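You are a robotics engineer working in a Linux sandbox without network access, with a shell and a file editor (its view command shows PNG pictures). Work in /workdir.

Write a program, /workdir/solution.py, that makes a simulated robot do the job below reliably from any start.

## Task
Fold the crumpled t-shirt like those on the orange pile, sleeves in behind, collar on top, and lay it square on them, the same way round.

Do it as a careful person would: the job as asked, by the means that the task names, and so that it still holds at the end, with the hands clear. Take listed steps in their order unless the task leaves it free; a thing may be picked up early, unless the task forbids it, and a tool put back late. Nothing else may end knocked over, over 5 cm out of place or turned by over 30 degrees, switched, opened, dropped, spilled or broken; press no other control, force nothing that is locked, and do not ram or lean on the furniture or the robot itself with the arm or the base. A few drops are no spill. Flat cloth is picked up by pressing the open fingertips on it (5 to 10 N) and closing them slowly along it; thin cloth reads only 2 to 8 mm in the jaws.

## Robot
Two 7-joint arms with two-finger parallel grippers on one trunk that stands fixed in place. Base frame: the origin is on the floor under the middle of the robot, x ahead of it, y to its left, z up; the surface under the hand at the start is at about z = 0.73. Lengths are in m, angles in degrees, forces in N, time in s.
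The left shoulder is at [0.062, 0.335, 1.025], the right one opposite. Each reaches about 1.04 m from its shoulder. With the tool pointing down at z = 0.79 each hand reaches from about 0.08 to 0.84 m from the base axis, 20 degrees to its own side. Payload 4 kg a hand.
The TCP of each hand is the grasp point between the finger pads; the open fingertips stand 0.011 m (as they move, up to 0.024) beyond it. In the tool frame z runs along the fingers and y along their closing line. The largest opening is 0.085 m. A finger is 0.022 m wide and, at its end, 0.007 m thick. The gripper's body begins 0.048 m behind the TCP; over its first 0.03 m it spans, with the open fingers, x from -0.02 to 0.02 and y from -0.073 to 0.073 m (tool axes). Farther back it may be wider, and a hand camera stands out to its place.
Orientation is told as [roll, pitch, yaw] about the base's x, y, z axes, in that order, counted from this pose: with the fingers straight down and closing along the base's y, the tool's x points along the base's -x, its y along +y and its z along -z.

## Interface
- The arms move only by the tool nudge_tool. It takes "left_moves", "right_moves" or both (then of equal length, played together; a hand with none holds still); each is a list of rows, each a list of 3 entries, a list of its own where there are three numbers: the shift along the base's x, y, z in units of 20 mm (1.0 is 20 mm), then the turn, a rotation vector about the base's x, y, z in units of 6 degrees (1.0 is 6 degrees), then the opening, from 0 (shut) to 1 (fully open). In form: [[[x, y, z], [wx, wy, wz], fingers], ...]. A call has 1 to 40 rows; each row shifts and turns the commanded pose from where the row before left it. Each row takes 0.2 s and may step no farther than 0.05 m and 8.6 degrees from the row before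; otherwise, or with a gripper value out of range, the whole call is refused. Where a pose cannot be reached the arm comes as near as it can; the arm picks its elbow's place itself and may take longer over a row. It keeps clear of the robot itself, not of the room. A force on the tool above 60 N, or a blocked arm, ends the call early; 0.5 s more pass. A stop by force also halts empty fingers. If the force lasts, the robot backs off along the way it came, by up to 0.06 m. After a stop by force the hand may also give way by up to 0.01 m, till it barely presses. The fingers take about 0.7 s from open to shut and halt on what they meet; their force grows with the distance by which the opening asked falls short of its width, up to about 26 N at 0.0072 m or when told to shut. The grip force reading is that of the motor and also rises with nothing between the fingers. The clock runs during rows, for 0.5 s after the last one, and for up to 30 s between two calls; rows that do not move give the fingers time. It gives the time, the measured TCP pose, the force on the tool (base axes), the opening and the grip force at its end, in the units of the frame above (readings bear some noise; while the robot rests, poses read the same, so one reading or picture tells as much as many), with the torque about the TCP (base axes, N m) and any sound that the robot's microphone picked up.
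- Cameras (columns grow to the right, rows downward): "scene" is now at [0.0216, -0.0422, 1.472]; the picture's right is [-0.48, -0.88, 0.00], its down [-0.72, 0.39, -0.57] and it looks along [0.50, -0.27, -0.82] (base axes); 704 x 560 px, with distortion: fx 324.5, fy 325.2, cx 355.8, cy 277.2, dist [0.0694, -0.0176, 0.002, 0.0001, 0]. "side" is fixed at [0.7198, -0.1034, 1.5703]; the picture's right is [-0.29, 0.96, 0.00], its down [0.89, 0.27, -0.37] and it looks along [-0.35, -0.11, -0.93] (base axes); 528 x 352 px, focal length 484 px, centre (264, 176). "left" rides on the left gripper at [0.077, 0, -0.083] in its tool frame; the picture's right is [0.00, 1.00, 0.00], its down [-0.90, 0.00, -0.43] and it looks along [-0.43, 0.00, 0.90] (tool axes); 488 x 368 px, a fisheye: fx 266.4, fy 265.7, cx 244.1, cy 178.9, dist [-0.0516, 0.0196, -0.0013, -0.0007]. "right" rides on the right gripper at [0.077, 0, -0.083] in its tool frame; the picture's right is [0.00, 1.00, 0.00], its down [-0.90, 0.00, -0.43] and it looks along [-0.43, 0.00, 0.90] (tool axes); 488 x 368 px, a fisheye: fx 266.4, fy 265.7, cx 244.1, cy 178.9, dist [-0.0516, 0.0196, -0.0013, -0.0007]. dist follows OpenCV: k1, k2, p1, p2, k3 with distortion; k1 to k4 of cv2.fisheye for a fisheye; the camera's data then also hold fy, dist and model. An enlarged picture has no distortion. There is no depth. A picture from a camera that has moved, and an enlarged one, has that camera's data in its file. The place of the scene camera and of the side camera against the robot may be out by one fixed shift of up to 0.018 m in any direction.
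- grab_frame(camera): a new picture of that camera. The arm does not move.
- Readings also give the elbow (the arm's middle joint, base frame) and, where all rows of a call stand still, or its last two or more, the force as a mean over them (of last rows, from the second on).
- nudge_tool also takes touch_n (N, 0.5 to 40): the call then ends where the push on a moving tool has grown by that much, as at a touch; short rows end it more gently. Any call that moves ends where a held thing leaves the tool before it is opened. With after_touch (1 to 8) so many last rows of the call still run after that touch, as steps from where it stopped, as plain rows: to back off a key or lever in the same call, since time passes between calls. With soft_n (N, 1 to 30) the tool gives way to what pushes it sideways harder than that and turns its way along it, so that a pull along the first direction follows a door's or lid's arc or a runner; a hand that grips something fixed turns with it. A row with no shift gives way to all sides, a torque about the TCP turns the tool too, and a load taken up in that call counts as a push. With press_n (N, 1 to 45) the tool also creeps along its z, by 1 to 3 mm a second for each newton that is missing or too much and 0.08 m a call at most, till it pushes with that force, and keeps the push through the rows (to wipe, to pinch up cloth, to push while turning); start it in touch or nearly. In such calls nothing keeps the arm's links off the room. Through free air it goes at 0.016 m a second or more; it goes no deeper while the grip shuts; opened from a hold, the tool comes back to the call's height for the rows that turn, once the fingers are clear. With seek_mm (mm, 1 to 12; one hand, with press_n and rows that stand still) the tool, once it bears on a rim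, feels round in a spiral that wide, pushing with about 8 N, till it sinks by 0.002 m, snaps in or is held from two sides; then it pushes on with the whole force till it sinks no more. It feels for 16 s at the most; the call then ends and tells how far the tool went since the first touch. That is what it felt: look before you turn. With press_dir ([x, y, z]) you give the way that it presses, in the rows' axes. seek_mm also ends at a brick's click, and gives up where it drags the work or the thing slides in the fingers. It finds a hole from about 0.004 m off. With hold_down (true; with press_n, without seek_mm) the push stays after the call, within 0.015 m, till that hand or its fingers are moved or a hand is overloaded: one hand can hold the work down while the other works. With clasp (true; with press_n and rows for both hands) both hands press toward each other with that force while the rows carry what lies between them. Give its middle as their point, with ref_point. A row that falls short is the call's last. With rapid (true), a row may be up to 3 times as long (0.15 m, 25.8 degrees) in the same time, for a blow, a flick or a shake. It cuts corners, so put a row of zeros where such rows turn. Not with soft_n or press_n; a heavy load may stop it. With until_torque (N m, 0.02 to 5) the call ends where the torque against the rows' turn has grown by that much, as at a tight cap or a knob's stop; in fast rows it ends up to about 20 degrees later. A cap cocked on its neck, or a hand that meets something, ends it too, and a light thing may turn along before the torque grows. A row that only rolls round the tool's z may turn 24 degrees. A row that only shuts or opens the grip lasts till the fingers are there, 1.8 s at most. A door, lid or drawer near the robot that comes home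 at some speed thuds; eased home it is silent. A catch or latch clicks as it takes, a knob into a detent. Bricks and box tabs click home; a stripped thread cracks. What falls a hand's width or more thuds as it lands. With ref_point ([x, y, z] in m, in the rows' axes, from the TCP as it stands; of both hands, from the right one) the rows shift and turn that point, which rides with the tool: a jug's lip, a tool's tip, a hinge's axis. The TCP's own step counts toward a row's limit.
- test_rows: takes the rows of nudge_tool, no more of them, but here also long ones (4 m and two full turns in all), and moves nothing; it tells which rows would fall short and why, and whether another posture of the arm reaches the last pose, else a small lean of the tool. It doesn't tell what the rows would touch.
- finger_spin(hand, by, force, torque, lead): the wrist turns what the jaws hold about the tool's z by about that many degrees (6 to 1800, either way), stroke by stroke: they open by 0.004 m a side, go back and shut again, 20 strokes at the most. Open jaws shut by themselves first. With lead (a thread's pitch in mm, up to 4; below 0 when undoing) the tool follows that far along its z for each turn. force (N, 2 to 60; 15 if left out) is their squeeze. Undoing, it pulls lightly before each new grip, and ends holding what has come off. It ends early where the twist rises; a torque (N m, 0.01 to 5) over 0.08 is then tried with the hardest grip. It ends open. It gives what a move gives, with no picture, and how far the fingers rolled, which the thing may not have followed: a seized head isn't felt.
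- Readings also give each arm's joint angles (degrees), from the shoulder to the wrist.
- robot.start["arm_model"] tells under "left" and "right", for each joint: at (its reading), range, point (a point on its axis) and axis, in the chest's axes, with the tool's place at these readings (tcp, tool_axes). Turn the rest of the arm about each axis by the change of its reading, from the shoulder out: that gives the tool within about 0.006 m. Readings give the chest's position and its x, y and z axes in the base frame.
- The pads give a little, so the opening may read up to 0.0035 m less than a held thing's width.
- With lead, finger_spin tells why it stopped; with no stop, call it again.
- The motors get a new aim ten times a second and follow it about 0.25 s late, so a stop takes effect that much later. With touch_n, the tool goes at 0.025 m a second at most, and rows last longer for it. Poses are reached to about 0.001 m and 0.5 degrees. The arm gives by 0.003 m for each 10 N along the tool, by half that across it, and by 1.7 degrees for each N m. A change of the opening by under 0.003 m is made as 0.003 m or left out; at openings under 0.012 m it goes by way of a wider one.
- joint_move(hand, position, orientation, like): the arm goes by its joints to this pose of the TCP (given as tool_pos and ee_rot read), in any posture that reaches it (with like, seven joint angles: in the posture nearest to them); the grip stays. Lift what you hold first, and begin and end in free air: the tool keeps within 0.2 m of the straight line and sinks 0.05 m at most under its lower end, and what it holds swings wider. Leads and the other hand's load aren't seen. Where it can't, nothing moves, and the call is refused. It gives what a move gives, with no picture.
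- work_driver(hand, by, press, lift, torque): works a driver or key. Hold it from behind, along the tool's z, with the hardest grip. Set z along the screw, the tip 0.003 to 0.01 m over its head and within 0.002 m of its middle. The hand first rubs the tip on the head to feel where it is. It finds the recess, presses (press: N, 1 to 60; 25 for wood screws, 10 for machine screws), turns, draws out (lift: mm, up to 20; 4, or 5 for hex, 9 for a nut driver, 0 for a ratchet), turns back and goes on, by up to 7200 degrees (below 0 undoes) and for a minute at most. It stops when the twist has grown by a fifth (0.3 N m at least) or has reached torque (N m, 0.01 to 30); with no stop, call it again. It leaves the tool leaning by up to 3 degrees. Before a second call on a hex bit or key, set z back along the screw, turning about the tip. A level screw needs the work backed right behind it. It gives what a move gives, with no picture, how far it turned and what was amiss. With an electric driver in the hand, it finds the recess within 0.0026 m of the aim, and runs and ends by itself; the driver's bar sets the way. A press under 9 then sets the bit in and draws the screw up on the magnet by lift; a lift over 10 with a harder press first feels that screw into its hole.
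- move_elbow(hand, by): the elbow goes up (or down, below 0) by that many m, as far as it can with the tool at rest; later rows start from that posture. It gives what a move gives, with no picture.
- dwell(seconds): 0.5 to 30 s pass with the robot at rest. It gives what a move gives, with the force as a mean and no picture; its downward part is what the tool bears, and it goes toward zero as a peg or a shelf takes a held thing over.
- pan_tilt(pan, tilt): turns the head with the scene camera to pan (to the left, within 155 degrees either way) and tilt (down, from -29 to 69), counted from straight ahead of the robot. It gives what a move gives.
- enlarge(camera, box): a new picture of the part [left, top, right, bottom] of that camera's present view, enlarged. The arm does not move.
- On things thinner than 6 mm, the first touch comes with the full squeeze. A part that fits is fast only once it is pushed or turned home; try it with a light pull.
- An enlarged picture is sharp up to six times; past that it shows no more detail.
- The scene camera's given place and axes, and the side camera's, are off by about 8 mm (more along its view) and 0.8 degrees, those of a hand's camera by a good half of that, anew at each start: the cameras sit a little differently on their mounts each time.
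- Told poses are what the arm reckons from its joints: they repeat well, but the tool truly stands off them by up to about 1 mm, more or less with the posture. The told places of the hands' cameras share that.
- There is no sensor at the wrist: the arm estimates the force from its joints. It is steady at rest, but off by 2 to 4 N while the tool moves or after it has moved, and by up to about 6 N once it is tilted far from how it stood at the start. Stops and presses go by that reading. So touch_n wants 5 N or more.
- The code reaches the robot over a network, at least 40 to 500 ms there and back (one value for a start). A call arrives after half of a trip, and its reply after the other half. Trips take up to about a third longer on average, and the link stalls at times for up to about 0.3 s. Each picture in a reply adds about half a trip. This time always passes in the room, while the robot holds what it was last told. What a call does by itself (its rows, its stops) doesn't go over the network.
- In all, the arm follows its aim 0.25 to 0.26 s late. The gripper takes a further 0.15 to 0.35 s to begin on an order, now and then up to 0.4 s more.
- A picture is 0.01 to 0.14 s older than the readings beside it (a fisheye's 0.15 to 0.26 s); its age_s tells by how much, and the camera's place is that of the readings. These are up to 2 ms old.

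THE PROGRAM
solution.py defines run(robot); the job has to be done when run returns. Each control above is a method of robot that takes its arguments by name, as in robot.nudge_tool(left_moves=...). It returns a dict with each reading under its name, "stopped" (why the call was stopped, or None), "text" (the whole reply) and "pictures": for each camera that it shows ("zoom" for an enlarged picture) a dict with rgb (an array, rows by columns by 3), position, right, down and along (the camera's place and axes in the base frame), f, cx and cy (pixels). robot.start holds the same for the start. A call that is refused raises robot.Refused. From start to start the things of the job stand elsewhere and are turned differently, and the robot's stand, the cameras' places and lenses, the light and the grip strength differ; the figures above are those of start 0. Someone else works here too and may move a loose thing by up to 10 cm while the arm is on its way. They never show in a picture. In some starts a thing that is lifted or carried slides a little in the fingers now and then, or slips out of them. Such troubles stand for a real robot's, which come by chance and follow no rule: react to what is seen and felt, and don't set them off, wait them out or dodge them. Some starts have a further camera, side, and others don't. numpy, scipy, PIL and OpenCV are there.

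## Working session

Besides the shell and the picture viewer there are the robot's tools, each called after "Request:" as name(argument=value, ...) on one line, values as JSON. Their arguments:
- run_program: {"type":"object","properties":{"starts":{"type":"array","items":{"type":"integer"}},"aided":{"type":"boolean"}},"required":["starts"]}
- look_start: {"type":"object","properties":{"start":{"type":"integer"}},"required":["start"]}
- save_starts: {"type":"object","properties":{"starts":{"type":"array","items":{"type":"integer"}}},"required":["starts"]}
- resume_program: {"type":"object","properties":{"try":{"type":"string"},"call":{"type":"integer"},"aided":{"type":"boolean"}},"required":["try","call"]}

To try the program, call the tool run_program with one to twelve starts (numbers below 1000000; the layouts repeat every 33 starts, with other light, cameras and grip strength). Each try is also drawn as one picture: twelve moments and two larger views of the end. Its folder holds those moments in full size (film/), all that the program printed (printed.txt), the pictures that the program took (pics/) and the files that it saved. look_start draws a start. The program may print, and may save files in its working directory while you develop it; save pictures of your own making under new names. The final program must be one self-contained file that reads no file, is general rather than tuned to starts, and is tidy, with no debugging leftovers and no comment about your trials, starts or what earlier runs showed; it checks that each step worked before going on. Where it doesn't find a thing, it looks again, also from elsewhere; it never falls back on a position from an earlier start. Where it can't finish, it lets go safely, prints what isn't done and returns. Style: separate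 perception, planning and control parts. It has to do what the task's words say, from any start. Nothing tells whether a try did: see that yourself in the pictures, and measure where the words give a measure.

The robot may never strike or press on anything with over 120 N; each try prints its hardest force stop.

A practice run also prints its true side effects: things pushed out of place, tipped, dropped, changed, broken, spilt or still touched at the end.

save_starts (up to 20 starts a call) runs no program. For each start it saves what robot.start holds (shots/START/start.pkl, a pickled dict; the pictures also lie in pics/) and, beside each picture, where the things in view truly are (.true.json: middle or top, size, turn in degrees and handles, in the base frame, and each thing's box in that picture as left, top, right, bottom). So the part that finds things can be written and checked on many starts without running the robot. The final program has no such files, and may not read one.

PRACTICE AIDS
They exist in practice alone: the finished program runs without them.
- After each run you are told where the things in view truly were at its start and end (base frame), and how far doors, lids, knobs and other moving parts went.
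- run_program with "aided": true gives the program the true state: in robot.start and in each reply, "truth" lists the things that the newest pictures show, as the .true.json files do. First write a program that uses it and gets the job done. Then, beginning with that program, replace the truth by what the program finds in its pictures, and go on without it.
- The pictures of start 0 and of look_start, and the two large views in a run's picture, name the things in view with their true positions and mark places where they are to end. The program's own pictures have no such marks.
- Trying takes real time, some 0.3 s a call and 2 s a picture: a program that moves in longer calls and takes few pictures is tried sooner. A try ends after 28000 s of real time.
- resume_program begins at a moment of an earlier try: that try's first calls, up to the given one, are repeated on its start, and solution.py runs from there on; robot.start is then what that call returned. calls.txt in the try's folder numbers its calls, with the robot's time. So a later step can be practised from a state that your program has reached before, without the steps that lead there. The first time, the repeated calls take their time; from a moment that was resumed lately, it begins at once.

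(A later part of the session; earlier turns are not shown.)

View /workdir/dev/v/a.png

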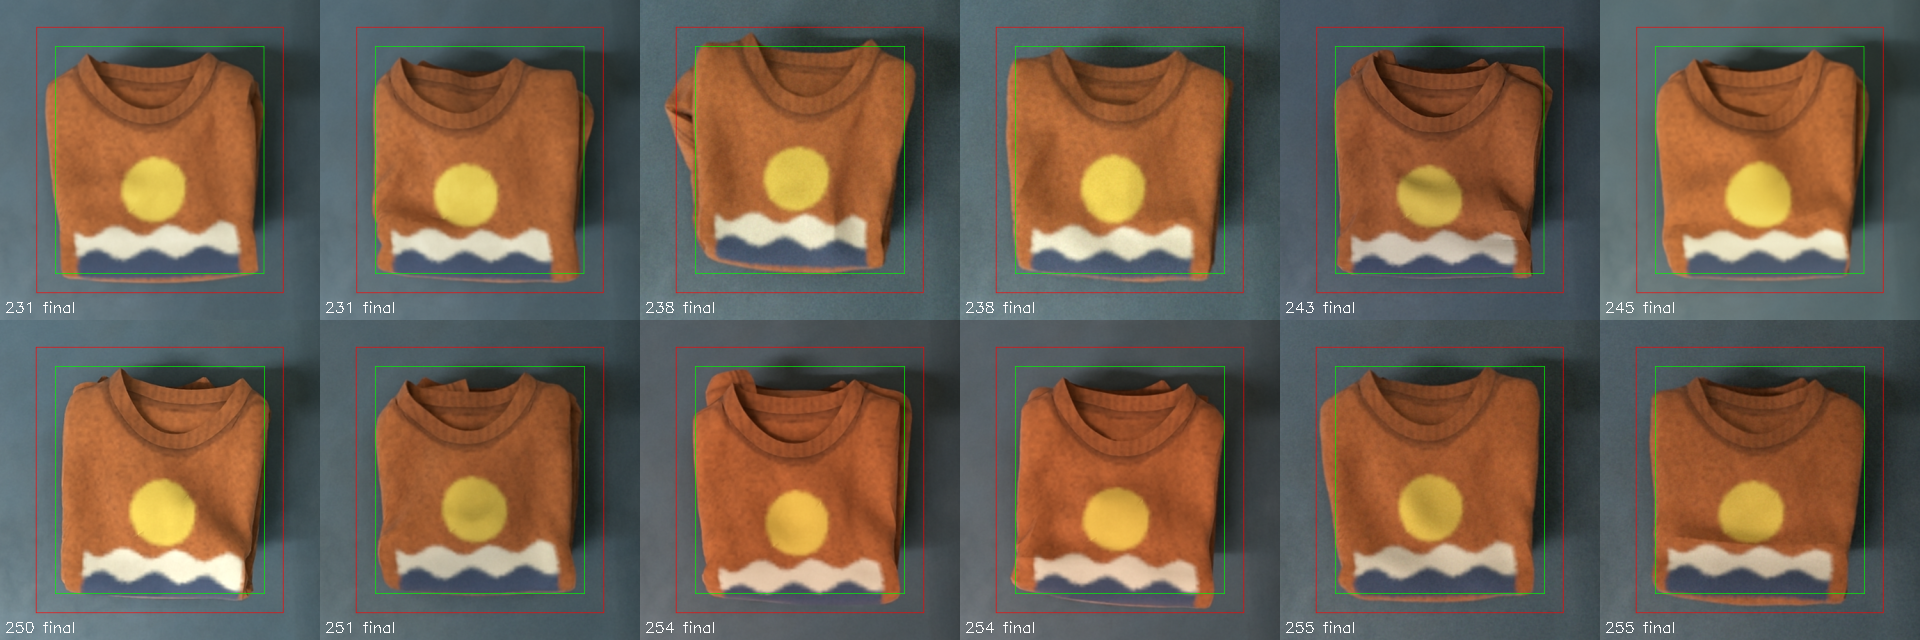

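```bash
cd /workdir; cat dev/src/a_head.py dev/src/b_view.py dev/src/c_find.py
```

```text
"""Folds a crumpled t-shirt and lays it square on a pile of folded ones.

The shirt is spread by hanging it from two ends and then from its shoulders. Lying on its face, it has both sides and
then its lower half folded onto its back. The packet is spun round, lifted by its fold and laid face up on the pile.
Each step starts from a fresh look, and one that miscarries is done again. Lengths are in m, angles in degrees.
"""
from dataclasses import dataclass, replace
from enum import IntEnum
from functools import cache, cached_property

import cv2
import numpy as np
from scipy import ndimage
from scipy.optimize import least_squares
from scipy.spatial.transform import Rotation

SIDE = {"left": 1, "right": -1}
HANDS = tuple(SIDE)
SHOULDER = {"left": np.array([0.062, 0.335, 1.025]), "right": np.array([0.062, -0.335, 1.025])}
TABLE_Z = 0.73          # nominal; the fingertips feel the true height at every pinch
TIP = 0.024             # the shut fingertips stand this far beyond the TCP
UPPER_ARM, FOREARM = 0.421, 0.314
WRIST = 0.31            # from the TCP back to the wrist's centre
WRIST_REACH = 0.705     # from the shoulder to the wrist, with the elbow still bent
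JAW = 0.085             # largest opening
CAMERA_IN_TOOL = np.array([0.077, 0.0, -0.083])

# Half the outline of the flat shirt: u from the hem to the collar, v from its middle line to the side.
PATTERN = np.array([(0.0, 0.0), (0.0, 0.127), (0.197, 0.130), (0.187, 0.168), (0.252, 0.204), (0.292, 0.148),
                    (0.310, 0.104), (0.339, 0.043), (0.329, 0.02), (0.328, 0.0)])
HEM_CORNER, ARMPIT, CUFF_LOW, CUFF_HIGH, _, SHOULDER_SEAM, COLLAR_TIP = PATTERN[1:8]
CUFF_MIDDLE = 0.4 * CUFF_LOW + 0.6 * CUFF_HIGH
CUFF_WIDTH = float(np.linalg.norm(CUFF_HIGH - CUFF_LOW))


def unit(degrees):
    return np.array([np.cos(np.radians(degrees)), np.sin(np.radians(degrees))])


def heading(vector):
    return float(np.degrees(np.arctan2(vector[1], vector[0])))


def wrap(degrees, period=360.0):
    return (degrees + period / 2) % period - period / 2


def length(vector):
    return float(np.linalg.norm(vector))


def cross(a, b):
    return a[..., 0] * b[..., 1] - a[..., 1] * b[..., 0]


def at_height(xy, z):
    return np.array([xy[0], xy[1], z])


@dataclass(frozen=True)
class Frame:
    """Plane coordinates: u runs along `angle`, v to the left of it."""
    origin: np.ndarray
    angle: float

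    @property
    def axes(self):
        return np.array([unit(self.angle), unit(self.angle + 90)])

    def world(self, uv):
        return self.origin + np.asarray(uv, float) @ self.axes

    def local(self, xy):
        return (np.asarray(xy, float) - self.origin) @ self.axes.T


# ---------------------------------------------------------------- perception: pictures

class View:
    """A picture with its camera. `mount` is a shift and a turn that correct its pose, in its own axes."""

    def __init__(self, picture, mount=(0.0,) * 6):
        self.picture = picture
        self.rgb = np.ascontiguousarray(picture["rgb"], np.uint8)
        told = np.array([picture["right"], picture["down"], picture["along"]], float)
        self.axes = Rotation.from_rotvec(mount[3:]).as_matrix() @ told
        self.position = np.asarray(picture["position"], float) + np.asarray(mount[:3]) @ told

    def project(self, points):
        """Pixels at which points of the base frame are seen."""
        x, y, z = np.moveaxis((np.asarray(points, float) - self.position) @ self.axes.T, -1, 0)
        lens = self.picture
        if lens.get("model") == "fisheye":
            radius = np.maximum(np.hypot(x, y), 1e-9)
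            theta = np.arctan2(radius, z)
            scale = theta * np.polyval([*lens["dist"][::-1], 1.0], theta ** 2) / radius
            a, b = x * scale, y * scale
        else:
            a, b = (np.clip(c / np.maximum(z, 1e-3), -1.8, 1.8) for c in (x, y))
            if lens.get("dist") is not None:
                k1, k2, p1, p2, k3 = lens["dist"]
                r2 = a * a + b * b
                scale = np.polyval([k3, k2, k1, 1.0], r2)
                a, b = (a * scale + 2 * p1 * a * b + p2 * (r2 + 2 * a * a),
                        b * scale + 2 * p2 * a * b + p1 * (r2 + 2 * b * b))
        return np.stack([a * lens["f"] + lens["cx"], b * lens.get("fy", lens["f"]) + lens["cy"]], -1)

    def box_round(self, points):
        """The part of the picture that holds these points, for `enlarge`."""
        pixels = self.project(points)
        size = np.array(self.rgb.shape[1::-1])
        low, high = np.clip(pixels.min(0), 0, size - 16), np.clip(pixels.max(0), 16, size)
        return [int(low[0]), int(low[1]), int(high[0]), int(high[1])]

    def shifted(self, xy, z_from, z_to):
        """Where a point that seems to lie at xy on one level lies if it is on another."""
        scale = (self.position[2] - z_to) / (self.position[2] - z_from)
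        return self.position[:2] + (np.asarray(xy) - self.position[:2]) * scale


class Plan:
    """A view redrawn to scale on a plane: by default the level one at height z, x upward and y to the left."""

    def __init__(self, view, centre, reach, z=TABLE_Z, cell=0.001, plane=None):
        self.view, self.z, self.cell = view, z, cell
        self.plane = np.array([[0, 0, z], [1, 0, 0], [0, 1, 0]] if plane is None else plane, float)
        self.corner = np.asarray(centre[:2], float) + reach
        count = int(round(2 * reach / cell))
        self.grid = self.world(np.stack(np.mgrid[:count, :count], -1))
        pixels = view.project(self.in_space(self.grid)).astype(np.float32) - 0.5
        self.rgb = cv2.remap(view.rgb, pixels[..., 0], pixels[..., 1], cv2.INTER_LINEAR)
        self.seen = self.rgb.any(-1)
        logs = np.log(cv2.GaussianBlur(self.rgb.astype(np.float32), (0, 0), 0.8) + 4)
        self.red = logs[..., 0] - logs[..., 1]
        self.yellow = logs[..., 1] - logs[..., 2]
        self.light = logs[..., 0]

    def in_space(self, xy):
        return self.plane[0] + np.asarray(xy) @ self.plane[1:]

    def world(self, cells):
        return self.corner - np.asarray(cells) * self.cell

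    def cells(self, xy):
        return (self.corner - np.asarray(xy)) / self.cell

    def sample(self, layer, xy):
        rows_columns = np.moveaxis(self.cells(xy), -1, 0)
        return ndimage.map_coordinates(np.asarray(layer, np.float32), rows_columns, order=1, mode="nearest")

    def disc(self, radius):
        size = 2 * int(round(radius / self.cell)) + 1
        return cv2.getStructuringElement(cv2.MORPH_ELLIPSE, (size, size))

    def opened(self, mask, radius):
        return cv2.morphologyEx(mask.astype(np.uint8), cv2.MORPH_OPEN, self.disc(radius)) > 0

    def closed(self, mask, radius):
        return cv2.morphologyEx(mask.astype(np.uint8), cv2.MORPH_CLOSE, self.disc(radius)) > 0

    def patches(self, mask, least_area):
        labels, count = ndimage.label(mask)
        areas = np.bincount(labels.ravel(), minlength=count + 1) * self.cell ** 2
        return [Patch(self, labels == k) for k in range(1, count + 1) if areas[k] >= least_area]


class Patch:
    """A connected region of a plan."""

    def __init__(self, plan, mask):
        self.plan, self.mask = plan, mask
        self.points = plan.world(np.argwhere(mask))
        self.centre = self.points.mean(0)
        self.area = len(self.points) * plan.cell ** 2

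    @property
    def ray(self):
        """The line of sight to its centre, as two points."""
        return np.array([self.plan.view.position, self.plan.in_space(self.centre)])

    def farthest(self, xy):
        return self.points[np.linalg.norm(self.points - xy, axis=1).argmax()]

    @cached_property
    def depth(self):
        """For each cell, how far inside the border it is; below zero outside."""
        inside, outside = ndimage.distance_transform_edt(self.mask), ndimage.distance_transform_edt(~self.mask)
        return (np.where(self.mask, inside - 0.5, 0.5 - outside) * self.plan.cell).astype(np.float32)

    def outline(self, spacing=0.001):
        """The border, counterclockwise and evenly spaced."""
        contours, _ = cv2.findContours(self.mask.astype(np.uint8), cv2.RETR_EXTERNAL, cv2.CHAIN_APPROX_NONE)
        ring = self.plan.world(max(contours, key=len)[:, 0, ::-1])
        ring = ndimage.gaussian_filter1d(ring, 1.5, axis=0, mode="wrap")
        ahead = np.roll(ring, -1, 0)
        if np.sum(ring[:, 0] * ahead[:, 1] - ring[:, 1] * ahead[:, 0]) < 0:
            ring = ring[::-1]
        ring = np.vstack([ring, ring[:1]])
        run = np.r_[0, np.cumsum(np.linalg.norm(np.diff(ring, axis=0), axis=1))]
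        stations = np.arange(0, run[-1], spacing)
        return np.stack([np.interp(stations, run, ring[:, k]) for k in (0, 1)], -1)


# ---------------------------------------------------------------- perception: things

def is_warm(plan):
    """Orange or yellow, also where the picture is overexposed."""
    return (plan.red + plan.yellow > 0.55) | ((plan.rgb[..., 0] > 245) & (plan.yellow > 0.28))


def garments(plan, leave_out=False, least_area=0.005):
    """The orange garments in a plan, with their print filled in."""
    warm = is_warm(plan) & (plan.red < 1.2 * plan.yellow + 0.3) & np.logical_not(leave_out)
    orange = warm & (plan.red > 0.38)
    found = plan.patches(ndimage.binary_fill_holes(plan.opened(warm, 0.002)), least_area)
    return [patch for patch in found if orange[patch.mask].mean() > 0.35]


def sun_on(garment):
    """The yellow disc of the print, if it shows."""
    plan = garment.plan
    yellow = (garment.mask & (plan.red < 0.5 * np.median(plan.red[garment.mask]))
              & (plan.yellow > 0.55 * np.median(plan.yellow[garment.mask])))
    discs = plan.patches(plan.opened(yellow, 0.005), 0.0002)
    return max(discs, key=lambda disc: disc.area) if discs else None


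def collar_heading(garment):
    """Which way the collar lies from the print: the sun stands over the waves. None unless both show."""
    sun = sun_on(garment)
    if sun is None:
        return None
    rays = np.array([unit(angle) for angle in range(0, 360, 5)])
    waves = sum(garment.plan.sample(~is_warm(garment.plan), sun.centre + radius * rays)
                for radius in (0.035, 0.04, 0.045, 0.05))
    return heading(-waves @ rays) if waves.sum() > 15 else None


def print_frame(garment):
    """A frame on the sun of the print, with u toward the collar."""
    return Frame(sun_on(garment).centre, collar_heading(garment))


@dataclass(frozen=True)
class Packet:
    """A folded shirt: a frame in its middle with u toward the collar, its length and width, and its top's height.
    `bulge` is how far anything sticks out at its sides."""
    garment: Patch
    frame: Frame
    size: np.ndarray
    top: float
    bulge: float = 0.0

    def corner(self, along, across):
        return self.frame.world(self.size / 2 * [along, across])

    def distance(self, xy):
        return np.linalg.norm(np.maximum(np.abs(self.frame.local(xy)) - self.size / 2, 0), axis=-1)

    @property
    def is_tidy(self):
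        """Whether the cloth fills its box, with nothing sticking out."""
        hull = cv2.contourArea(cv2.convexHull(self.garment.outline().astype(np.float32)))
        return self.bulge < 0.015 and hull > 0.87 * self.size.prod() and self.garment.area > 0.84 * hull


def borders(garment, frame, stations):
    """The v of the right and of the left border at each station along u."""
    across = np.arange(-0.25, 0.25, 0.001)
    inside = garment.plan.sample(garment.mask, frame.world(np.stack(np.meshgrid(stations, across), -1))) > 0.5
    return np.array([across[inside.argmax(0)], across[-1 - inside[::-1].argmax(0)]])


def packet_of(garment, rough_angle, top):
    """The box of a folded garment, along its line of symmetry."""
    ring, turns = garment.outline(), np.arange(10.0, 171.0, 10.0)
    sine = np.sin(np.radians(turns))

    def lopsidedness(angle):
        excess = np.max(ring @ unit(angle + turns), 0) - np.max(ring @ unit(angle - turns), 0)
        return np.sum(np.abs(excess - sine * (excess @ sine) / (sine @ sine)))

    boxed = min(rough_angle + np.arange(-44, 45, 2), key=lambda a: np.ptp(Frame(0, a).local(ring), axis=0).prod())
    frame = Frame(garment.centre, float(min(boxed + np.arange(-10, 10.1, 0.5), key=lopsidedness)))
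    (near, right), (far, left) = frame.local(ring).min(0), frame.local(ring).max(0)
    sides = np.median(borders(garment, frame, np.linspace(near + 0.02, far - 0.035, 30)), axis=1)
    return Packet(garment, Frame(frame.world([(near + far) / 2, sides.mean()]), frame.angle),
                  np.array([far - near, sides[1] - sides[0]]), top, max(sides[0] - right, left - sides[1]))


def creasing(garment):
    """How steep the steepest shading is on the plain cloth round a garment's print."""
    plan, uv = garment.plan, print_frame(garment).local(garment.plan.grid)
    plain = garment.mask & (plan.red > 0.8 * np.median(plan.red[garment.mask]))
    chest = ndimage.binary_erosion(plain, plan.disc(0.004)) & np.all(np.abs(uv) < [0.047, 0.055], axis=-1)
    slope = ndimage.gaussian_gradient_magnitude(plan.light, 0.0015 / plan.cell) / plan.cell
    return float(np.percentile(slope[chest], 99)) if chest.any() else np.inf


@dataclass(frozen=True)
class Lie:
    """How a shirt lies on the pile. `frame` is on its print, and `goal` is where the print of the one below lies."""
    frame: Frame
    goal: Frame
    misfit: float       # the farthest that a corner is from its place
    overhang: float
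    creased: bool

    @property
    def is_neat(self):
        return self.misfit < 0.02 and self.overhang < 0.017 and not self.creased


def lie_of(garment, pile):
    frame, goal = print_frame(garment), print_frame(pile.garment)
    corners = np.array([pile.corner(along, across) for along in (-1, 1) for across in (-1, 1)])
    misfit = np.linalg.norm(frame.world(goal.local(corners)) - corners, axis=1).max()
    return Lie(frame, goal, float(misfit), float(pile.distance(garment.points).max()),
               creasing(garment) > creasing(pile.garment) + 20)


def locate_and_calibrate(sightings, guess):
    """From (picture, pixel) pairs of one point: that point, the camera's mount and the worst misfit in pixels."""
    spread = np.array([0.003, 0.003, 0.006] + [np.radians(0.3)] * 3)

    def misfit(x):
        seen = [View(picture, x[3:] * spread).project(x[:3]) - pixel for picture, pixel in sightings]
        return np.r_[np.ravel(seen) / 0.4, x[3:]]

    fit = least_squares(misfit, np.r_[guess, np.zeros(6)], x_scale=[0.003] * 3 + [1] * 6)
    return fit.x[:3], fit.x[3:] * spread, 0.4 * np.abs(fit.fun[:-6]).max()


def free_table(plan, clothes):
    """The x of the table's front edge, and the y of the first thing that stands to the left of the clothes."""
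    cloth = np.any([patch.mask for patch in clothes], axis=0)
    away = ndimage.distance_transform_edt(~cloth) * plan.cell
    tint = (plan.red + plan.yellow)[(away > 0.02) & (away < 0.08) & plan.seen]
    bare = plan.opened(plan.seen & (plan.red + plan.yellow < 0.5 * np.percentile(tint, 35)), 0.015)
    top = np.vstack([patch.points for patch in plan.patches(bare, 0.02) if away[patch.mask].min() < 0.12])
    lowest = min(patch.centre[1] for patch in clothes)
    lane = top[(top[:, 1] > lowest) & (top[:, 1] < lowest + 0.6)]
    front = float(np.percentile(lane[:, 0], 0.5))
    others = plan.world(np.argwhere(plan.opened(is_warm(plan) & (away > 0.02), 0.004)))
    others = others[(others[:, 0] > front + 0.05) & (others[:, 0] < 0.85) & (others[:, 1] > lowest + 0.3)]
    return front, float(others[:, 1].min()) if len(others) else np.inf


@dataclass(frozen=True)
class Corner:
    """A corner of an outline. Its edges are unit vectors away from it; `runs` tells how far they stay straight."""
    point: np.ndarray
    edges: np.ndarray
    runs: tuple
    flaw: float


def corners_of(patch, widest=120.0):
    """The sharp corners that stick out of an outline."""
    ring = patch.outline()
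    arms = [[np.roll(ring, -sign * step, 0) for step in (6, 15, 24)] for sign in (1, -1)]
    edges = np.stack([(far - near) / np.linalg.norm(far - near, axis=1)[:, None] for near, _, far in arms], 1)
    sine = cross(edges[:, 0], edges[:, 1])
    angle = np.degrees(np.arctan2(sine, np.sum(edges[:, 0] * edges[:, 1], 1)))
    meet = arms[0][0] + edges[:, 0] * (cross(arms[1][0] - arms[0][0], edges[:, 1]) / np.maximum(sine, 0.1))[:, None]
    bend = sum(np.linalg.norm(middle - (near + far) / 2, axis=1) for near, middle, far in arms)
    flaw = np.linalg.norm(meet - ring, axis=1) / 0.003 + bend / 0.002
    flaw[(angle < 35) | (angle > widest)] = np.inf
    found = []
    for k in np.flatnonzero((flaw == ndimage.minimum_filter1d(flaw, 31, mode="wrap")) & (flaw < 4)):
        runs = tuple(straight_run(np.roll(ring, -k, 0)[::sign][3:]) for sign in (1, -1))
        found.append(Corner((meet[k] + ring[k]) / 2, edges[k], runs, float(flaw[k])))
    return found


def straight_run(border):
    """How far a border runs before it turns off."""
    for end in range(12, min(len(border), 260), 3):
        chord = border[end] - border[0]
        if np.abs(cross(border[:end] - border[0], chord)).max() > (0.002 + 0.03 * length(chord)) * length(chord):
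            break
    return length(border[end] - border[0])


def stitching(plan, corner, k):
    """How much darker the cloth is where a hem's stitches would run along one edge of a corner."""
    edge, other = corner.edges[k], corner.edges[1 - k]
    inward = other - (other @ edge) * edge
    offsets = np.arange(0.005, 0.0205, 0.0005)
    spots = (corner.point + np.arange(0.006, 0.03, 0.002)[:, None, None] * edge
             + offsets[None, :, None] * inward / length(inward))
    profile = np.median(plan.sample(plan.light, spots), axis=0)
    return float(np.max(np.minimum(profile[:-12], profile[12:]) - profile[6:-6]))


def hem_corners(garment):
    """The corners that may be the hem's, the likeliest first, each with the hem as its first edge."""
    found, rated = corners_of(garment), []
    for corner in found:
        lines = [stitching(garment.plan, corner, k) for k in (0, 1)]
        k = int(np.argmax(lines))
        hem, side = corner.edges[k], corner.edges[1 - k]
        cuff = any(length(other.point - corner.point - CUFF_WIDTH * hem) < 0.025 for other in found)
        merit = (min(lines[k] / 0.04, 2) + min(corner.runs[k], 0.1) / 0.05 + min(corner.runs[1 - k], 0.08) / 0.05
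                 - corner.flaw - 4 * abs(hem @ side) - 4 * cuff)
        rated.append((merit, Corner(corner.point, np.array([hem, side]), corner.runs, corner.flaw)))
    return sorted(rated, key=lambda pair: -pair[0])
```

```bash
cd /workdir; cat dev/src/c_fit.py dev/src/d_plan.py
```

```text
def mirrored(half):
    return np.vstack([half, half[-2:0:-1] * [1, -1]])


def along(corners, spacing=0.004):
    """Evenly spaced points on a line through some corners."""
    corners = np.asarray(corners, float)
    run = np.r_[0, np.cumsum(np.linalg.norm(np.diff(corners, axis=0), axis=1))]
    stations = np.linspace(0, run[-1], max(2, int(run[-1] / spacing) + 1))
    return np.stack([np.interp(stations, run, corners[:, k]) for k in (0, 1)], -1)


@cache
def pattern_depths():
    """How far inside the flat pattern each point of a 1 mm grid lies; the grid's middle is the pattern's origin."""
    inside = cv2.fillPoly(np.zeros((1201, 1201), np.uint8),
                          [np.round(mirrored(PATTERN)[:, ::-1] * 1000 + 600).astype(np.int32)], 1) > 0
    return (ndimage.distance_transform_edt(inside) - ndimage.distance_transform_edt(~inside)) / 1000


def pattern_depth(uv):
    cells = np.clip(np.round(uv * 1000).astype(int) + 600, 0, 1200)
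    return pattern_depths()[cells[..., 0], cells[..., 1]]


@dataclass(frozen=True)
class Layout:
    """A garment with the flat pattern laid over it. Side 1 is to the left, looking from the hem to the collar."""
    garment: Patch
    frame: Frame

    def depth(self, uv):
        return self.garment.plan.sample(self.garment.depth, self.frame.world(uv))

    def follows(self, corners, side, tolerance=0.009):
        """The share of a stretch of the pattern's border that the garment's border follows."""
        return float(np.mean(np.abs(self.depth(along(np.asarray(corners) * [1, side]))) < tolerance))

    def inside_edge(self, uv, inward, bite):
        """The point `bite` inside the garment's border, on a line through a point of the pattern's border."""
        line = np.asarray(uv) + np.arange(-0.03, 0.06, 0.001)[:, None] * inward
        return self.frame.world(line[np.argmax(self.depth(line) > 0)] + bite * inward)

    def swung(self, side):
        """The pattern turned about the neck onto one shoulder, which may lie askew."""
        neck, angles = self.frame.world(PATTERN[-1]), self.frame.angle + np.array(sorted(range(-30, 31, 2), key=abs))
        layouts = [Layout(self.garment, Frame(Frame(neck, angle).world(-PATTERN[-1]), angle)) for angle in angles]
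        return max(layouts, key=lambda layout: sum(layout.follows(PATTERN[4:], side, t) for t in (0.006, 0.012)))

    def shows_hem(self, side):
        """Whether a corner of the hem lies open, with the side seam above it."""
        return self.follows(PATTERN[:2], side, 0.014) > 0.7 and self.follows(PATTERN[1:3], side, 0.022) > 0.7

    def half_shown(self, side):
        """The share of one half's border that shows, from the hem's corner round the sleeve to the collar."""
        return self.follows(PATTERN[1:8], side, 0.014)

    def shows_sleeve(self, side):
        return self.follows(PATTERN[2:6], side, 0.014) > 0.6

    def is_flat(self, side):
        """Whether one half lies spread out from the hem to the collar, with its sleeve sticking out."""
        sleeve = self.depth([[CUFF_MIDDLE[0], side * (ARMPIT[1] + 0.02)]])[0] > 0
        return self.shows_hem(side) and sleeve and self.follows(PATTERN[6:], side, 0.014) > 0.7

    def is_folded(self, side, crease):
        """Whether one side is folded in along a straight crease."""
        border = side * borders(self.garment, self.frame, np.linspace(0.03, 0.29, 14))[(side + 1) // 2]
        return bool(np.all(np.abs(border - crease) < 0.028))


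def fit_pattern(garment):
    """Lays the pattern, collar away from the robot, where it explains most of the outline and one half fits well."""
    ring = garment.outline(0.008) - garment.centre

    def best_of(angles, centre, reach, step, tolerance):
        shifts = np.arange(-reach, reach + step / 2, step)
        places = centre + np.stack(np.meshgrid(shifts, shifts), -1).reshape(-1, 2)
        rated = []
        for angle in angles:
            depth = pattern_depth(Frame(np.zeros(2), angle).local(ring) + places[:, None]) / tolerance
            merit = np.mean(1 / (1 + depth ** 2) - 0.5 * (depth < -2), axis=1)
            layout = Layout(garment, Frame(Frame(garment.centre, angle).world(-places[merit.argmax()]), float(angle)))
            rated.append((merit.max() + 0.4 * max(map(layout.half_shown, (1, -1))), layout))
        return max(rated, key=lambda entry: entry[0])[1]

    rough = best_of(np.arange(-72, 73, 4.0), np.array([0.17, 0.0]), 0.11, 0.008, 0.008).frame
    return best_of(rough.angle + np.arange(-4, 4.1, 0.5), rough.local(garment.centre), 0.01, 0.001, 0.005)


def tip_near(garment, xy):
    """The end of a garment that sticks out toward xy, and the way into the cloth from there."""
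    ring = garment.outline()
    ring = ring[np.linalg.norm(ring - xy, axis=1) < np.linalg.norm(ring - xy, axis=1).min() + 0.04]
    tip = ring[np.linalg.norm(ring - garment.centre, axis=1).argmax()]
    inward = garment.points[np.linalg.norm(garment.points - tip, axis=1) < 0.04].mean(0) - tip
    return tip, inward / length(inward)


def lowest_tip(plan):
    """In an upright plan of a hanging garment: its lowest tip, and the middle of the cloth just above that."""
    found = garments(plan, least_area=0.002)
    if not found:
        return None
    points = max(found, key=lambda patch: patch.points[:, 0].max() + patch.area).points
    above = points[:, 0] - points[:, 0].min()
    return plan.in_space([points[above < 0.012].mean(0), points[above < 0.07].mean(0)])


def crossing(rays):
    """The point nearest to some rays, each given by two points."""
    ways = [(b - a) / length(b - a) for a, b in rays]
    across = [np.eye(3) - np.outer(way, way) for way in ways]
    return np.linalg.solve(sum(across), sum(matrix @ a for matrix, (a, _) in zip(across, rays)))


# ---------------------------------------------------------------- planning

@dataclass(frozen=True)
class Pose:
    """A hand's goal. `lean` points where the fingers point, and its length is their angle to the plumb line."""
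    position: np.ndarray
    yaw: float
    lean: np.ndarray
    opening: float

    @property
    def rotation(self):
        swing = Rotation.from_rotvec([self.lean[1], -self.lean[0], 0.0], degrees=True)
        return swing * Rotation.from_euler("z", self.yaw, degrees=True)

    @property
    def fingers(self):
        return self.rotation.apply([0.0, 0.0, -1.0])

    @property
    def tip(self):
        return self.position + TIP * self.fingers

    def toward(self, other, share):
        return Pose(self.position + (other.position - self.position) * share,
                    self.yaw + (other.yaw - self.yaw) * share,
                    self.lean + (other.lean - self.lean) * share, other.opening)

    def turn_to(self, other):
        """The turn on the way to another pose, reckoned at the pace of its fastest part."""
        way = [self.toward(other, share).rotation for share in np.linspace(0, 1, 6)]
        return 5 * np.degrees(max((b * a.inv()).magnitude() for a, b in zip(way, way[1:])))

    def moved(self, shift):
        return replace(self, position=self.position + shift)


def lean_of(fingers):
    return np.degrees(np.arccos(np.clip(-fingers[2], -1, 1))) * unit(heading(fingers))


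def easy_yaw(hand, xy):
    """The yaw that puts the last joint in the middle of its range."""
    return 180 + heading(np.asarray(xy[:2]) - SHOULDER[hand][:2])


def within_reach(hand, pose):
    """Whether the arm gets there with its elbow up and bent, and the wrist short of its stop."""
    line = pose.position - WRIST * pose.fingers - SHOULDER[hand]
    span = length(line)
    if span > WRIST_REACH:
        return False
    dip = np.arccos(np.clip((FOREARM ** 2 + span ** 2 - UPPER_ARM ** 2) / (2 * FOREARM * span), -1, 1))
    rise = np.arcsin(line[2] / span) - dip
    forearm = np.r_[np.cos(rise) * unit(heading(line)), np.sin(rise)]
    return forearm @ pose.fingers > np.cos(np.radians(106))


def tip_pose(hand, tip, yaw, opening, lean=(0.0, 0.0), give=None):
    """The pose with the fingertips at `tip`, leaning further along `give` where the wrist is out of reach."""
    tip = np.asarray(tip, float)
    outward = tip[:2] - SHOULDER[hand][:2]
    give = outward / length(outward) if give is None else give * np.sign(give @ outward)
    for extra in range(0, 41, 2):
        pose = Pose(tip, yaw, np.asarray(lean, float) + extra * give, opening)
        pose = pose.moved(-TIP * pose.fingers)
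        if within_reach(hand, pose):
            break
    return pose


def shifted(hand, pose, shift):
    """A pose with its fingertips shifted, leaning as far as it must to get there."""
    return tip_pose(hand, pose.tip + shift, pose.yaw, pose.opening, pose.lean)


def camera_pose(place, target, yaw):
    """The pose from which a hand's camera at `place` sees `target` in the part of its picture free of fingers."""
    ray = np.asarray(target, float) - place
    slant = np.degrees(np.arctan2(length(ray[:2]), -ray[2])) * unit(heading(ray))
    pose = Pose(np.zeros(3), yaw, slant - 11 * unit(yaw), 1.0)
    return pose.moved(place - pose.rotation.apply(CAMERA_IN_TOOL * [-1, 1, -1]))


@dataclass(frozen=True)
class Spot:
    """Where and how a hand pinches cloth: the jaws close across `yaw`, so the hand can only give way along it."""
    xy: np.ndarray
    yaw: float
    lean: tuple = (0.0, 0.0)
    opening: float = 0.42
    z: float = TABLE_Z

    def pose(self, hand, above):
        return tip_pose(hand, at_height(self.xy, self.z + above), self.yaw, self.opening, self.lean, unit(self.yaw))


def nearest_yaw(hand, xy, yaw):
    """Of the two yaws with the same closing line, the one that twists the wrist less."""
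    middle = easy_yaw(hand, xy)
    return middle + wrap(yaw - middle, 180)


def end_spot(garment, near):
    """A hold on the end of a garment that sticks out toward a place."""
    tip, inward = tip_near(garment, near)
    return Spot(tip + 0.018 * inward, nearest_yaw("right", tip, heading(inward) + 90))


def hanging_spot(layout, last_end):
    """Where to lift a shirt that isn't spread: best by the hem's corner on its wearer's right, else by any end."""
    garment, frame = layout.garment, layout.frame
    side = -1 if sun_on(garment) is None else 1
    corners = [corner for merit, corner in hem_corners(garment) if merit > 2]
    halves = [half for half in (side, -side) if layout.half_shown(half) > 0.85]
    if layout.shows_hem(1) and layout.shows_hem(-1):
        point, hem, seam = frame.world(HEM_CORNER * [1, side]), -side * frame.axes[1], frame.axes[0]
    elif corners and last_end is None:
        point, (hem, seam) = corners[0].point, corners[0].edges
    elif halves:
        return end_spot(garment, frame.world(HEM_CORNER * [1, halves[0]]))
    else:
        return end_spot(garment, garment.farthest(garment.centre) if last_end is None else last_end)
    return Spot(point + 0.02 * seam + 0.013 * hem, nearest_yaw("right", point, heading(hem)))


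def shoulder_hold(layout, side, again):
    """The outermost good hold on a shoulder that lies open, as (place, its u and v on the pattern); or None.
    A sleeve that stayed twisted the time before is left to dangle."""
    layout = layout.swung(side)
    for width in (0.095,) if again and not layout.shows_sleeve(side) else (0.14, 0.12, 0.1):
        edge = [(np.interp(v, PATTERN[7:3:-1, 1], PATTERN[7:3:-1, 0]), v) for v in (0.045, width, width + 0.015)]
        if layout.follows(edge, side, 0.016) > 0.9:
            uv = np.array([edge[1][0], side * width])
            return layout.inside_edge(uv, np.array([-1.0, 0]), 0.012), uv - [0.03, 0]
    return None


def upper_holds(layout, again):
    """For each hand a hold on its shoulder; where only one half shows, the other hand takes the cuff. Or None."""
    holds = {hand: shoulder_hold(layout, side, again) for hand, side in SIDE.items()}
    if not any(holds[hand] and layout.half_shown(side) > 0.62 for hand, side in SIDE.items()):
        return None
    for hand, side in SIDE.items():
        if holds[hand] is None:
            far = layout.frame.world(HEM_CORNER * [1, -side])
            tip, inward = tip_near(layout.garment, layout.garment.farthest(far))
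            if layout.shows_hem(-side) or length(tip - far) < 0.36 or side * layout.frame.local(tip)[1] < 0.05:
                return None
            holds[hand] = tip + 0.014 * inward, np.array([0.225, side * 0.175])
    return holds


def choose_site(pile, front, left_limit):
    """Where the hem's middle is to lie: on free table beside the pile, as near to the robot's middle as may be."""
    right_limit = max(pile.corner(along, across)[1] for along in (-1, 1) for across in (-1, 1))
    return Frame(np.array([max(0.35, front + 0.03), min(max(0.0, right_limit + 0.28), left_limit - 0.29)]), 0.0)


def turned(point, axis, degrees):
    """A point turned about the plumb line through `axis`."""
    return axis + Rotation.from_euler("z", degrees, degrees=True).apply(point - axis)


def pair(frame, z, span, grips):
    """Both hands holding cloth, `span` apart on a frame's v axis. `grips` has each one's yaw and lean in the frame."""
    return {hand: tip_pose(hand, at_height(frame.world((0, SIDE[hand] * span / 2)), z), yaw + frame.angle, 0.0,
                           lean @ frame.axes) for hand, (yaw, lean) in grips.items()}


def laying(start, end, depth, z_end):
    """(place, height) stations that lay down cloth which hangs `depth` deep, drawing it from `start` to `end`."""
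    return [(start + (end - start) * share, z_end + (TABLE_Z + depth - z_end) * height)
            for share, height in ((0.0, 1.1), (0.1, 0.93), (0.38, 0.62), (0.68, 0.27), (0.9, 0.06), (1.0, 0.0))]


def folding(spots, ends, z_end):
    """The arcs that carry pinched cloth over to `ends`, a little slack so that what lies flat stays put."""
    steps = []
    for turn in np.linspace(0, np.pi, 8)[1:]:
        steps.append({})
        for hand, spot in spots.items():
            chord = ends[hand] - spot.xy
            z = TABLE_Z + 0.004 + (z_end - TABLE_Z - 0.004) * turn / np.pi + 0.35 * length(chord) * np.sin(turn)
            steps[-1][hand] = tip_pose(hand, at_height(spot.xy + chord * (1 - np.cos(turn)) / 2, z),
                                       spot.yaw, 0.0, spot.lean)
    return steps


def fold_grip(pitch, tilt):
    """Yaw and lean of a hand on a fold along v: tilted to the right, then pitched about the fold, untwisted."""
    fingers = Rotation.from_euler("xy", [-tilt, -pitch], degrees=True).apply([0.0, 0.0, -1.0])
    return 90 - 2 * np.degrees(np.arctan(np.tan(np.radians([pitch, tilt]) / 2).prod())), lean_of(fingers)


def reaching_grip(frame, z, span):
    """The grip with which the left hand reaches its end of a fold, as little tilted as may be; or None."""
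    for tilt in range(39, 76, 4):
        for pitch in range(30, 73, 3):
            yaw, lean = fold_grip(pitch, tilt)
            pose = Pose(at_height(frame.world((0, span / 2)), z), yaw + frame.angle, lean @ frame.axes, 0.0)
            if within_reach("left", pose.moved(-TIP * pose.fingers)):
                return yaw, lean
    return None


def stacking(pile, span):
    """The way over the pile for hands that hold a packet by its fold: its collar comes down at the far edge first.
    Where the left hand can't reach that far, the packet is laid aslant and then swung round that hand."""
    pivot = pile.frame.world((0.008 - pile.size[0] / 2, span / 2 + 0.002))

    def place(slant, along, up):
        angle = pile.frame.angle + slant
        return Frame(Frame(pivot, angle).world((along, -span / 2)), angle), pile.top + up, span

    slant = next((slant for slant in range(0, 35, 2) if reaching_grip(*place(slant, 0.168, 0.18))), 35)
    stations = (0.168, 0.225), (0.168, 0.18), (0.135, 0.15), (0.085, 0.115), (0.045, 0.075), (0.017, 0.04), (0, 0.024)
    places = [place(slant, *station) for station in stations] + [place(slant / 2, 0, 0.024), place(0, 0, 0.024)]
    return [pair(*spot, {"left": reaching_grip(*spot) or fold_grip(60, 55), "right": fold_grip(25, 12)})
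            for spot in places]


def stroke(lie):
    """Where to press on a shirt on the pile and where to take that place, so that the cloth is drawn, not pushed."""
    shift = lie.frame.local(lie.goal.world((0.002, 0)))
    if lie.creased:
        shift[0] = max(shift[0], 0.008)
    place = np.array([np.copysign(0.025, shift[0] + 0.004), 0])
    return lie.frame.world(place), lie.frame.world(place + shift + 0.006 * unit(heading(shift)))
```

```bash
cd /workdir; cat dev/src/e_control.py; cat dev/e6.py; cat dev/g_run.py; cat dev/mk.sh
```

```text
# ---------------------------------------------------------------- control

READY = {"left": tip_pose("left", [0.36, 0.29, 0.97], 180, 1.0),
         "right": tip_pose("right", [0.44, -0.2, 0.97], 190, 1.0)}
PARKED = {"left": tip_pose("left", [0.27, 0.38, 0.93], 180, 1.0),
          "right": tip_pose("right", [0.28, -0.33, 0.93], 180, 1.0)}
CLEAR_Z = TABLE_Z + 0.14                # fingertips this high pass over the pile and all else on the table


class Setback(Exception):
    """A step did not turn out as it should."""


class Arms:
    """Moves the two hands and keeps their latest readings."""

    def __init__(self, robot):
        self.robot = robot
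        self.reading = robot.start
        self.opening = {hand: self.gap(hand) / JAW if self.gap(hand) > 0.012 else 0.0 for hand in HANDS}

    def gap(self, hand):
        return min(float(self.reading[f"{hand}_finger_gap"]), JAW)

    def force(self, hand):
        return np.array(self.reading[f"{hand}_wrist_force"], float)

    def pose(self, hand):
        position = np.array(self.reading[f"{hand}_tool_pos"], float)
        rotation = Rotation.from_euler("xyz", self.reading[f"{hand}_ee_rot"], degrees=True)
        lean = lean_of(rotation.apply([0.0, 0.0, -1.0]))
        swing = Pose(position, 0.0, lean, 0.0).rotation
        yaw, middle = (swing.inv() * rotation).as_euler("zyx", degrees=True)[0], easy_yaw(hand, position)
        return Pose(position, middle + wrap(yaw - middle), lean, self.opening[hand])

    def play(self, tracks, **options):
        """Runs through the poses, a row each. False if the robot stopped on the way."""
        rows = {}
        for hand, track in tracks.items():
            rows[hand] = [[((b.position - a.position) / 0.02).tolist(),
                           ((b.rotation * a.rotation.inv()).as_rotvec(degrees=True) / 6).tolist(),
                           float(b.opening)] for a, b in zip([self.pose(hand)] + track, track)]
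        for first in range(0, max(map(len, rows.values())), 40):
            moves = {f"{hand}_moves": rows[hand][first:first + 40] for hand in rows}
            try:
                self.reading = self.robot.nudge_tool(**moves, **options)
            except self.robot.Refused as refusal:
                raise Setback(f"a move was refused ({refusal})") from None
            for hand in rows:
                self.opening[hand] = moves[f"{hand}_moves"][-1][2]
            if self.reading["stopped"]:
                return False
        return True

    def follow(self, steps, stride=0.045):
        """Moves hands together through steps that give a pose for each. True if they got to the last one."""
        tracks = {hand: [self.pose(hand)] for hand in steps[0]}
        for step, row in zip(steps, np.broadcast_to(stride, len(steps))):
            legs = {hand: (tracks[hand][-1], step[hand]) for hand in tracks}
            count = max(max(length(b.position - a.position) / row, a.turn_to(b) / 7.8) for a, b in legs.values())
            count = max(1, int(np.ceil(count)))
            for hand, (a, b) in legs.items():
                tracks[hand] += [a.toward(b, (i + 1) / count) for i in range(count)]
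        finished = self.play({hand: track[1:] for hand, track in tracks.items()})
        return finished and all(length(self.pose(hand).position - pose.position) < 0.015
                                for hand, pose in steps[-1].items())

    def holding(self, hand):
        return self.opening[hand] == 0 and self.gap(hand) > 0.0012

    def swing_to(self, hand, pose, swivel=0.0):
        """Goes to a pose in free air by the joints, which undoes the drift of the elbow and the twist of the wrist.
        The elbow ends up, turned inward by `swivel`."""
        azimuth, sign = easy_yaw(hand, pose.position) - 180, -SIDE[hand]
        joints = [sign * azimuth + 0.7 * swivel, 25, swivel, 90, -0.4 * swivel, 65,
                  sign * (pose.yaw - azimuth - 180) + 0.4 * swivel]
        try:
            self.reading = self.robot.joint_move(hand=hand, position=pose.position.tolist(), like=joints,
                                                 orientation=pose.rotation.as_euler("xyz", degrees=True).tolist())
        except self.robot.Refused:
            return False
        return not self.reading["stopped"]

    def go(self, poses):
        """Takes empty hands through free air; where the straight way fails, by way of their ready posture."""
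        if self.follow([poses]):
            return
        for hand, pose in poses.items():
            if length(self.pose(hand).position - pose.position) > 0.01:
                self.rise([hand])
                if not (self.swing_to(hand, READY[hand]) and self.follow([{hand: pose}])):
                    raise Setback(f"the {hand} hand cannot get to {pose.position.round(2)}")

    def aim_camera(self, pose):
        """Takes the right hand to a pose for a look. By the pile, its elbow has to keep in from the wall."""
        self.rise(["right"])
        if not self.swing_to("right", pose, np.interp(pose.position[1], [-0.3, -0.15], [25, 8])):
            self.go({"right": pose})
        if self.opening["right"] < 1:
            self.follow([{"right": pose}])

    def rise(self, hands):
        """Lifts low fingertips straight up, clear of what is on the table."""
        lifts = {hand: CLEAR_Z - self.pose(hand).tip[2] for hand in hands}
        poses = {hand: shifted(hand, self.pose(hand), [0, 0, lift]) for hand, lift in lifts.items() if lift > 0.01}
        if poses:
            self.follow([poses])

    def park(self, hands=HANDS):
        """Takes hands out of the way of the work and of the head's view."""
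        self.rise(HANDS)
        for hand in hands:
            if hand == "left":
                self.go({hand: PARKED[hand]})
            if hand == "right" or abs(self.reading["left_joint angles"][2]) > 40:
                self.swing_to(hand, PARKED[hand])

    def grip_rows(self, hand, openings):
        """Rows that only work the fingers. A tiny shift keeps each from waiting for them."""
        pose = self.pose(hand)
        return [replace(pose, opening=opening).moved([0.0001 * (k % 2), 0, 0])
                for k, opening in enumerate(openings, 1)]

    def touch(self, spots):
        """Brings the fingertips down onto the cloth."""
        self.go({hand: spot.pose(hand, 0.075) for hand, spot in spots.items()})
        self.follow([{hand: spot.pose(hand, above) for hand, spot in spots.items()} for above in (0.025, 0.005)],
                    stride=[0.04, 0.012])
        if any(length(self.pose(hand).tip[:2] - spot.xy) > 0.006 for hand, spot in spots.items()):
            raise Setback("a hand did not get to the cloth")

    def slide(self, spots, ends):
        """Presses the fingertips on the cloth and draws it along the table."""
        self.touch(spots)
        poses = {hand: self.pose(hand) for hand in spots}
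        shares = np.r_[0, 0, 0, np.linspace(0.05, 1, 10), 1]
        self.play({hand: [pose.moved(at_height((ends[hand] - spots[hand].xy) * share, 0)) for share in shares]
                   for hand, pose in poses.items()}, press_n=5)

    def spin(self, spot, end, by):
        """Presses the right fingertips on the cloth and turns it on the table, taking it to `end`."""
        self.touch({"right": spot})
        pose, shares = self.pose("right"), np.r_[0, 0, 0, 0, np.linspace(0, 1, 4 + int(abs(by) / 7)), 1]
        self.play({"right": [replace(pose, yaw=pose.yaw + by * share).moved(at_height((end - spot.xy) * share, 0))
                             for share in shares]}, press_n=4.5)

    def pinch(self, spots):
        """Presses the open fingertips on the cloth and closes them along it."""
        self.touch(spots)
        shares = np.array([1, 1, 0.72, 0.45, 0, 0, 0, 0])
        self.play({hand: self.grip_rows(hand, spot.opening * shares) for hand, spot in spots.items()}, press_n=6)
        self.check_hold(spots)

    def check_hold(self, hands):
        for hand in hands:
            if not self.holding(hand):
                raise Setback(f"the {hand} hand holds no cloth")

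    def grasp(self, hand, pose):
        """Closes the fingers on cloth that hangs free. True if they hold some."""
        self.follow([{hand: pose.moved(-0.06 * pose.fingers)}, {hand: pose}], stride=[0.04, 0.02])
        self.play({hand: self.grip_rows(hand, [0.6, 0.3, 0, 0, 0, 0, 0])})
        return self.holding(hand)

    def carry(self, steps, stride=0.04):
        """Moves hands that hold cloth."""
        arrived = self.follow(steps, stride)
        self.check_hold(steps[0])
        if not arrived:
            raise Setback(f"a carry was cut short ({self.reading['stopped'] or 'out of reach'})")

    def release(self, hands, onward=(0.0, 0.0), opening=0.38):
        """Opens the fingers a little, and leaves along `onward` so that the pinched edge falls flat."""
        tracks = {hand: self.grip_rows(hand, [opening] * 4) for hand in hands}
        for hand, track in tracks.items():
            track += [shifted(hand, track[-1], at_height(share * np.asarray(onward), rise))
                      for share, rise in ((0.5, 0.012), (1, 0.035), (1, 0.07))]
        self.follow([dict(zip(tracks, poses)) for poses in zip(*tracks.values())])


class Eyes:
    """Takes pictures, bringing the head or a hand to where it has to."""

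    def __init__(self, arms):
        self.arms, self.robot = arms, arms.robot
        self.mounts = {}

    def view(self, camera, close_on=None):
        """A camera's present view, enlarged round some points if they are given."""
        mount = self.mounts.get(camera, np.zeros(6))
        view = View(self.robot.grab_frame(camera=camera)["pictures"][camera], mount)
        if close_on is None:
            return view
        return View(self.robot.enlarge(camera=camera, box=view.box_round(close_on))["pictures"]["zoom"], mount)

    def whole_table(self, pan):
        self.arms.reading = self.robot.pan_tilt(pan=pan, tilt=52)
        return Plan(self.view("scene"), (0.6, 0.0), 0.75, TABLE_Z + 0.015, 0.002)

    def from_above(self, centre, reach, z):
        """A sharp plan of a level square, as the right hand sees it from straight above."""
        place = at_height(centre - 0.035 * unit(easy_yaw("right", centre) - 180), z + 0.16 + 1.1 * reach)
        self.arms.aim_camera(camera_pose(place, at_height(centre, z), 180.0))
        corners = [at_height(centre + reach * np.array([a, b]), z) for a in (-1, 1) for b in (-1, 1)]
        return Plan(self.view("right", corners), centre, reach, z, reach / 260)

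    def sun_from(self, guess, offset, yaw, aside=0.0):
        """The sun of a print that is about at `guess`, or None. The right hand's camera stands off it by `offset`,
        and aims `aside` to the left of it."""
        self.arms.aim_camera(camera_pose(guess + at_height(offset, 0.3), guess + [0, aside, 0], yaw))
        suns = [sun for sun in map(sun_on, garments(Plan(self.view("right"), guess, 0.15, guess[2]))) if sun]
        return min(suns, key=lambda sun: length(sun.centre - guess[:2]), default=None)

    def calibrate(self, guess):
        """Views a print's sun from several sides, to learn how the right camera sits. Gives the sun's place."""
        stands = (((-0.05, 0.17), 190, 0.15), ((-0.05, 0.06), 190, -0.13), ((-0.05, 0.09), 255), ((-0.04, 0.02), 125),
                  ((-0.03, 0.0), 180))
        suns = [sun for sun in (self.sun_from(guess, *stand) for stand in stands) if sun]
        if len(suns) < 4:
            raise Setback("the pile's print is not in sight")
        sightings = [(sun.plan.view.picture, sun.plan.view.project(sun.ray[1])) for sun in suns]
        place, mount, misfit = locate_and_calibrate(sightings, guess)
        if misfit > 2.5:
            raise Setback("the views of the pile disagree")
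        self.mounts["right"] = mount
        return place

    def printed_garment(self, near, z):
        """The garment or pile near a place that shows a print, from straight above."""
        for _ in range(2):
            found = [patch for patch in garments(self.from_above(near, 0.15, z)) if collar_heading(patch) is not None]
            if not found:
                raise Setback("no print shows on the pile")
            garment = min(found, key=lambda patch: length(patch.centre - near))
            if length(garment.centre - near) < 0.035:
                break
            near = garment.centre
        return garment

    def height_of_print(self, garment):
        """The height of a garment's print, from a second view."""
        first = sun_on(garment)
        second = self.sun_from(first.ray[1], (-0.05, 0.15), 190)
        if second is None:
            raise Setback("no print shows on the pile")
        return crossing([first.ray, second.ray])[2]
def trace(name):
    f=getattr(Job,name)
    def g(self,*a,**k):
        n=NS[0]; extra=''
        if name in('fold_hem','turn_round','stack'):
            p=packet_of(a[0],0 if name=='fold_hem' else self.facing,0.74); extra=f'{p.frame.angle:.0f} {(p.size*1000).round().astype(int)} b{p.bulge*1000:.0f}'
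        print(f"{name.split('_')[-1]} o{n} t={self.arms.reading['time_s']:.0f} {extra}",flush=True); return f(self,*a,**k)
    setattr(Job,name,g)
for n in ('spread_diagonal','spread_by_shoulders','draw_by_hem','fold_side','fold_hem','turn_round','stack'): trace(n)
_gr=Arms.grasp
def gr(self,*a):
    ok=_gr(self,*a)
    if not ok: print('   missed')
    return ok
Arms.grasp=gr
_lo=lie_of
def lie_of(g,P):
    l=_lo(g,P); e=l.goal.local(l.frame.origin)
    print(f"laid o{NS[0]} off {(e*1000).round().astype(int)} {wrap(l.frame.angle-l.goal.angle):.0f} mis {l.misfit*1000:.0f} over {l.overhang*1000:.0f} cr {creasing(g)-creasing(P.garment):.0f}"); return l
_lc=locate_and_calibrate
def locate_and_calibrate(*a):
    r=_lc(*a); print(f'   cal z {r[0][2]:.3f} along {r[1][2]*1000:.0f} mis {r[2]:.1f}'); return r
_su=Job.square_up
def su(self):
    ok=_su(self); print(f"final o{NS[0]} {ok} pile {(self.pile.size*1000).round().astype(int)}")
    if FORCE and not hasattr(self,'forced') and self.pile.frame.origin[0]<0.63: self.forced=1; return False
    return ok
Job.square_up=su
FORCE=True
MOST_STEPS=30


def run(robot):
    job = Job(robot)
    done = job.work()
    job.leave()
    print("The shirt lies folded on the pile." if done else "Not done: the shirt does not lie folded on the pile.")
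cd /workdir; cat dev/src/*.py dev/dbg.py "$@" > solution.py; python3 -m py_compile solution.py; date
```

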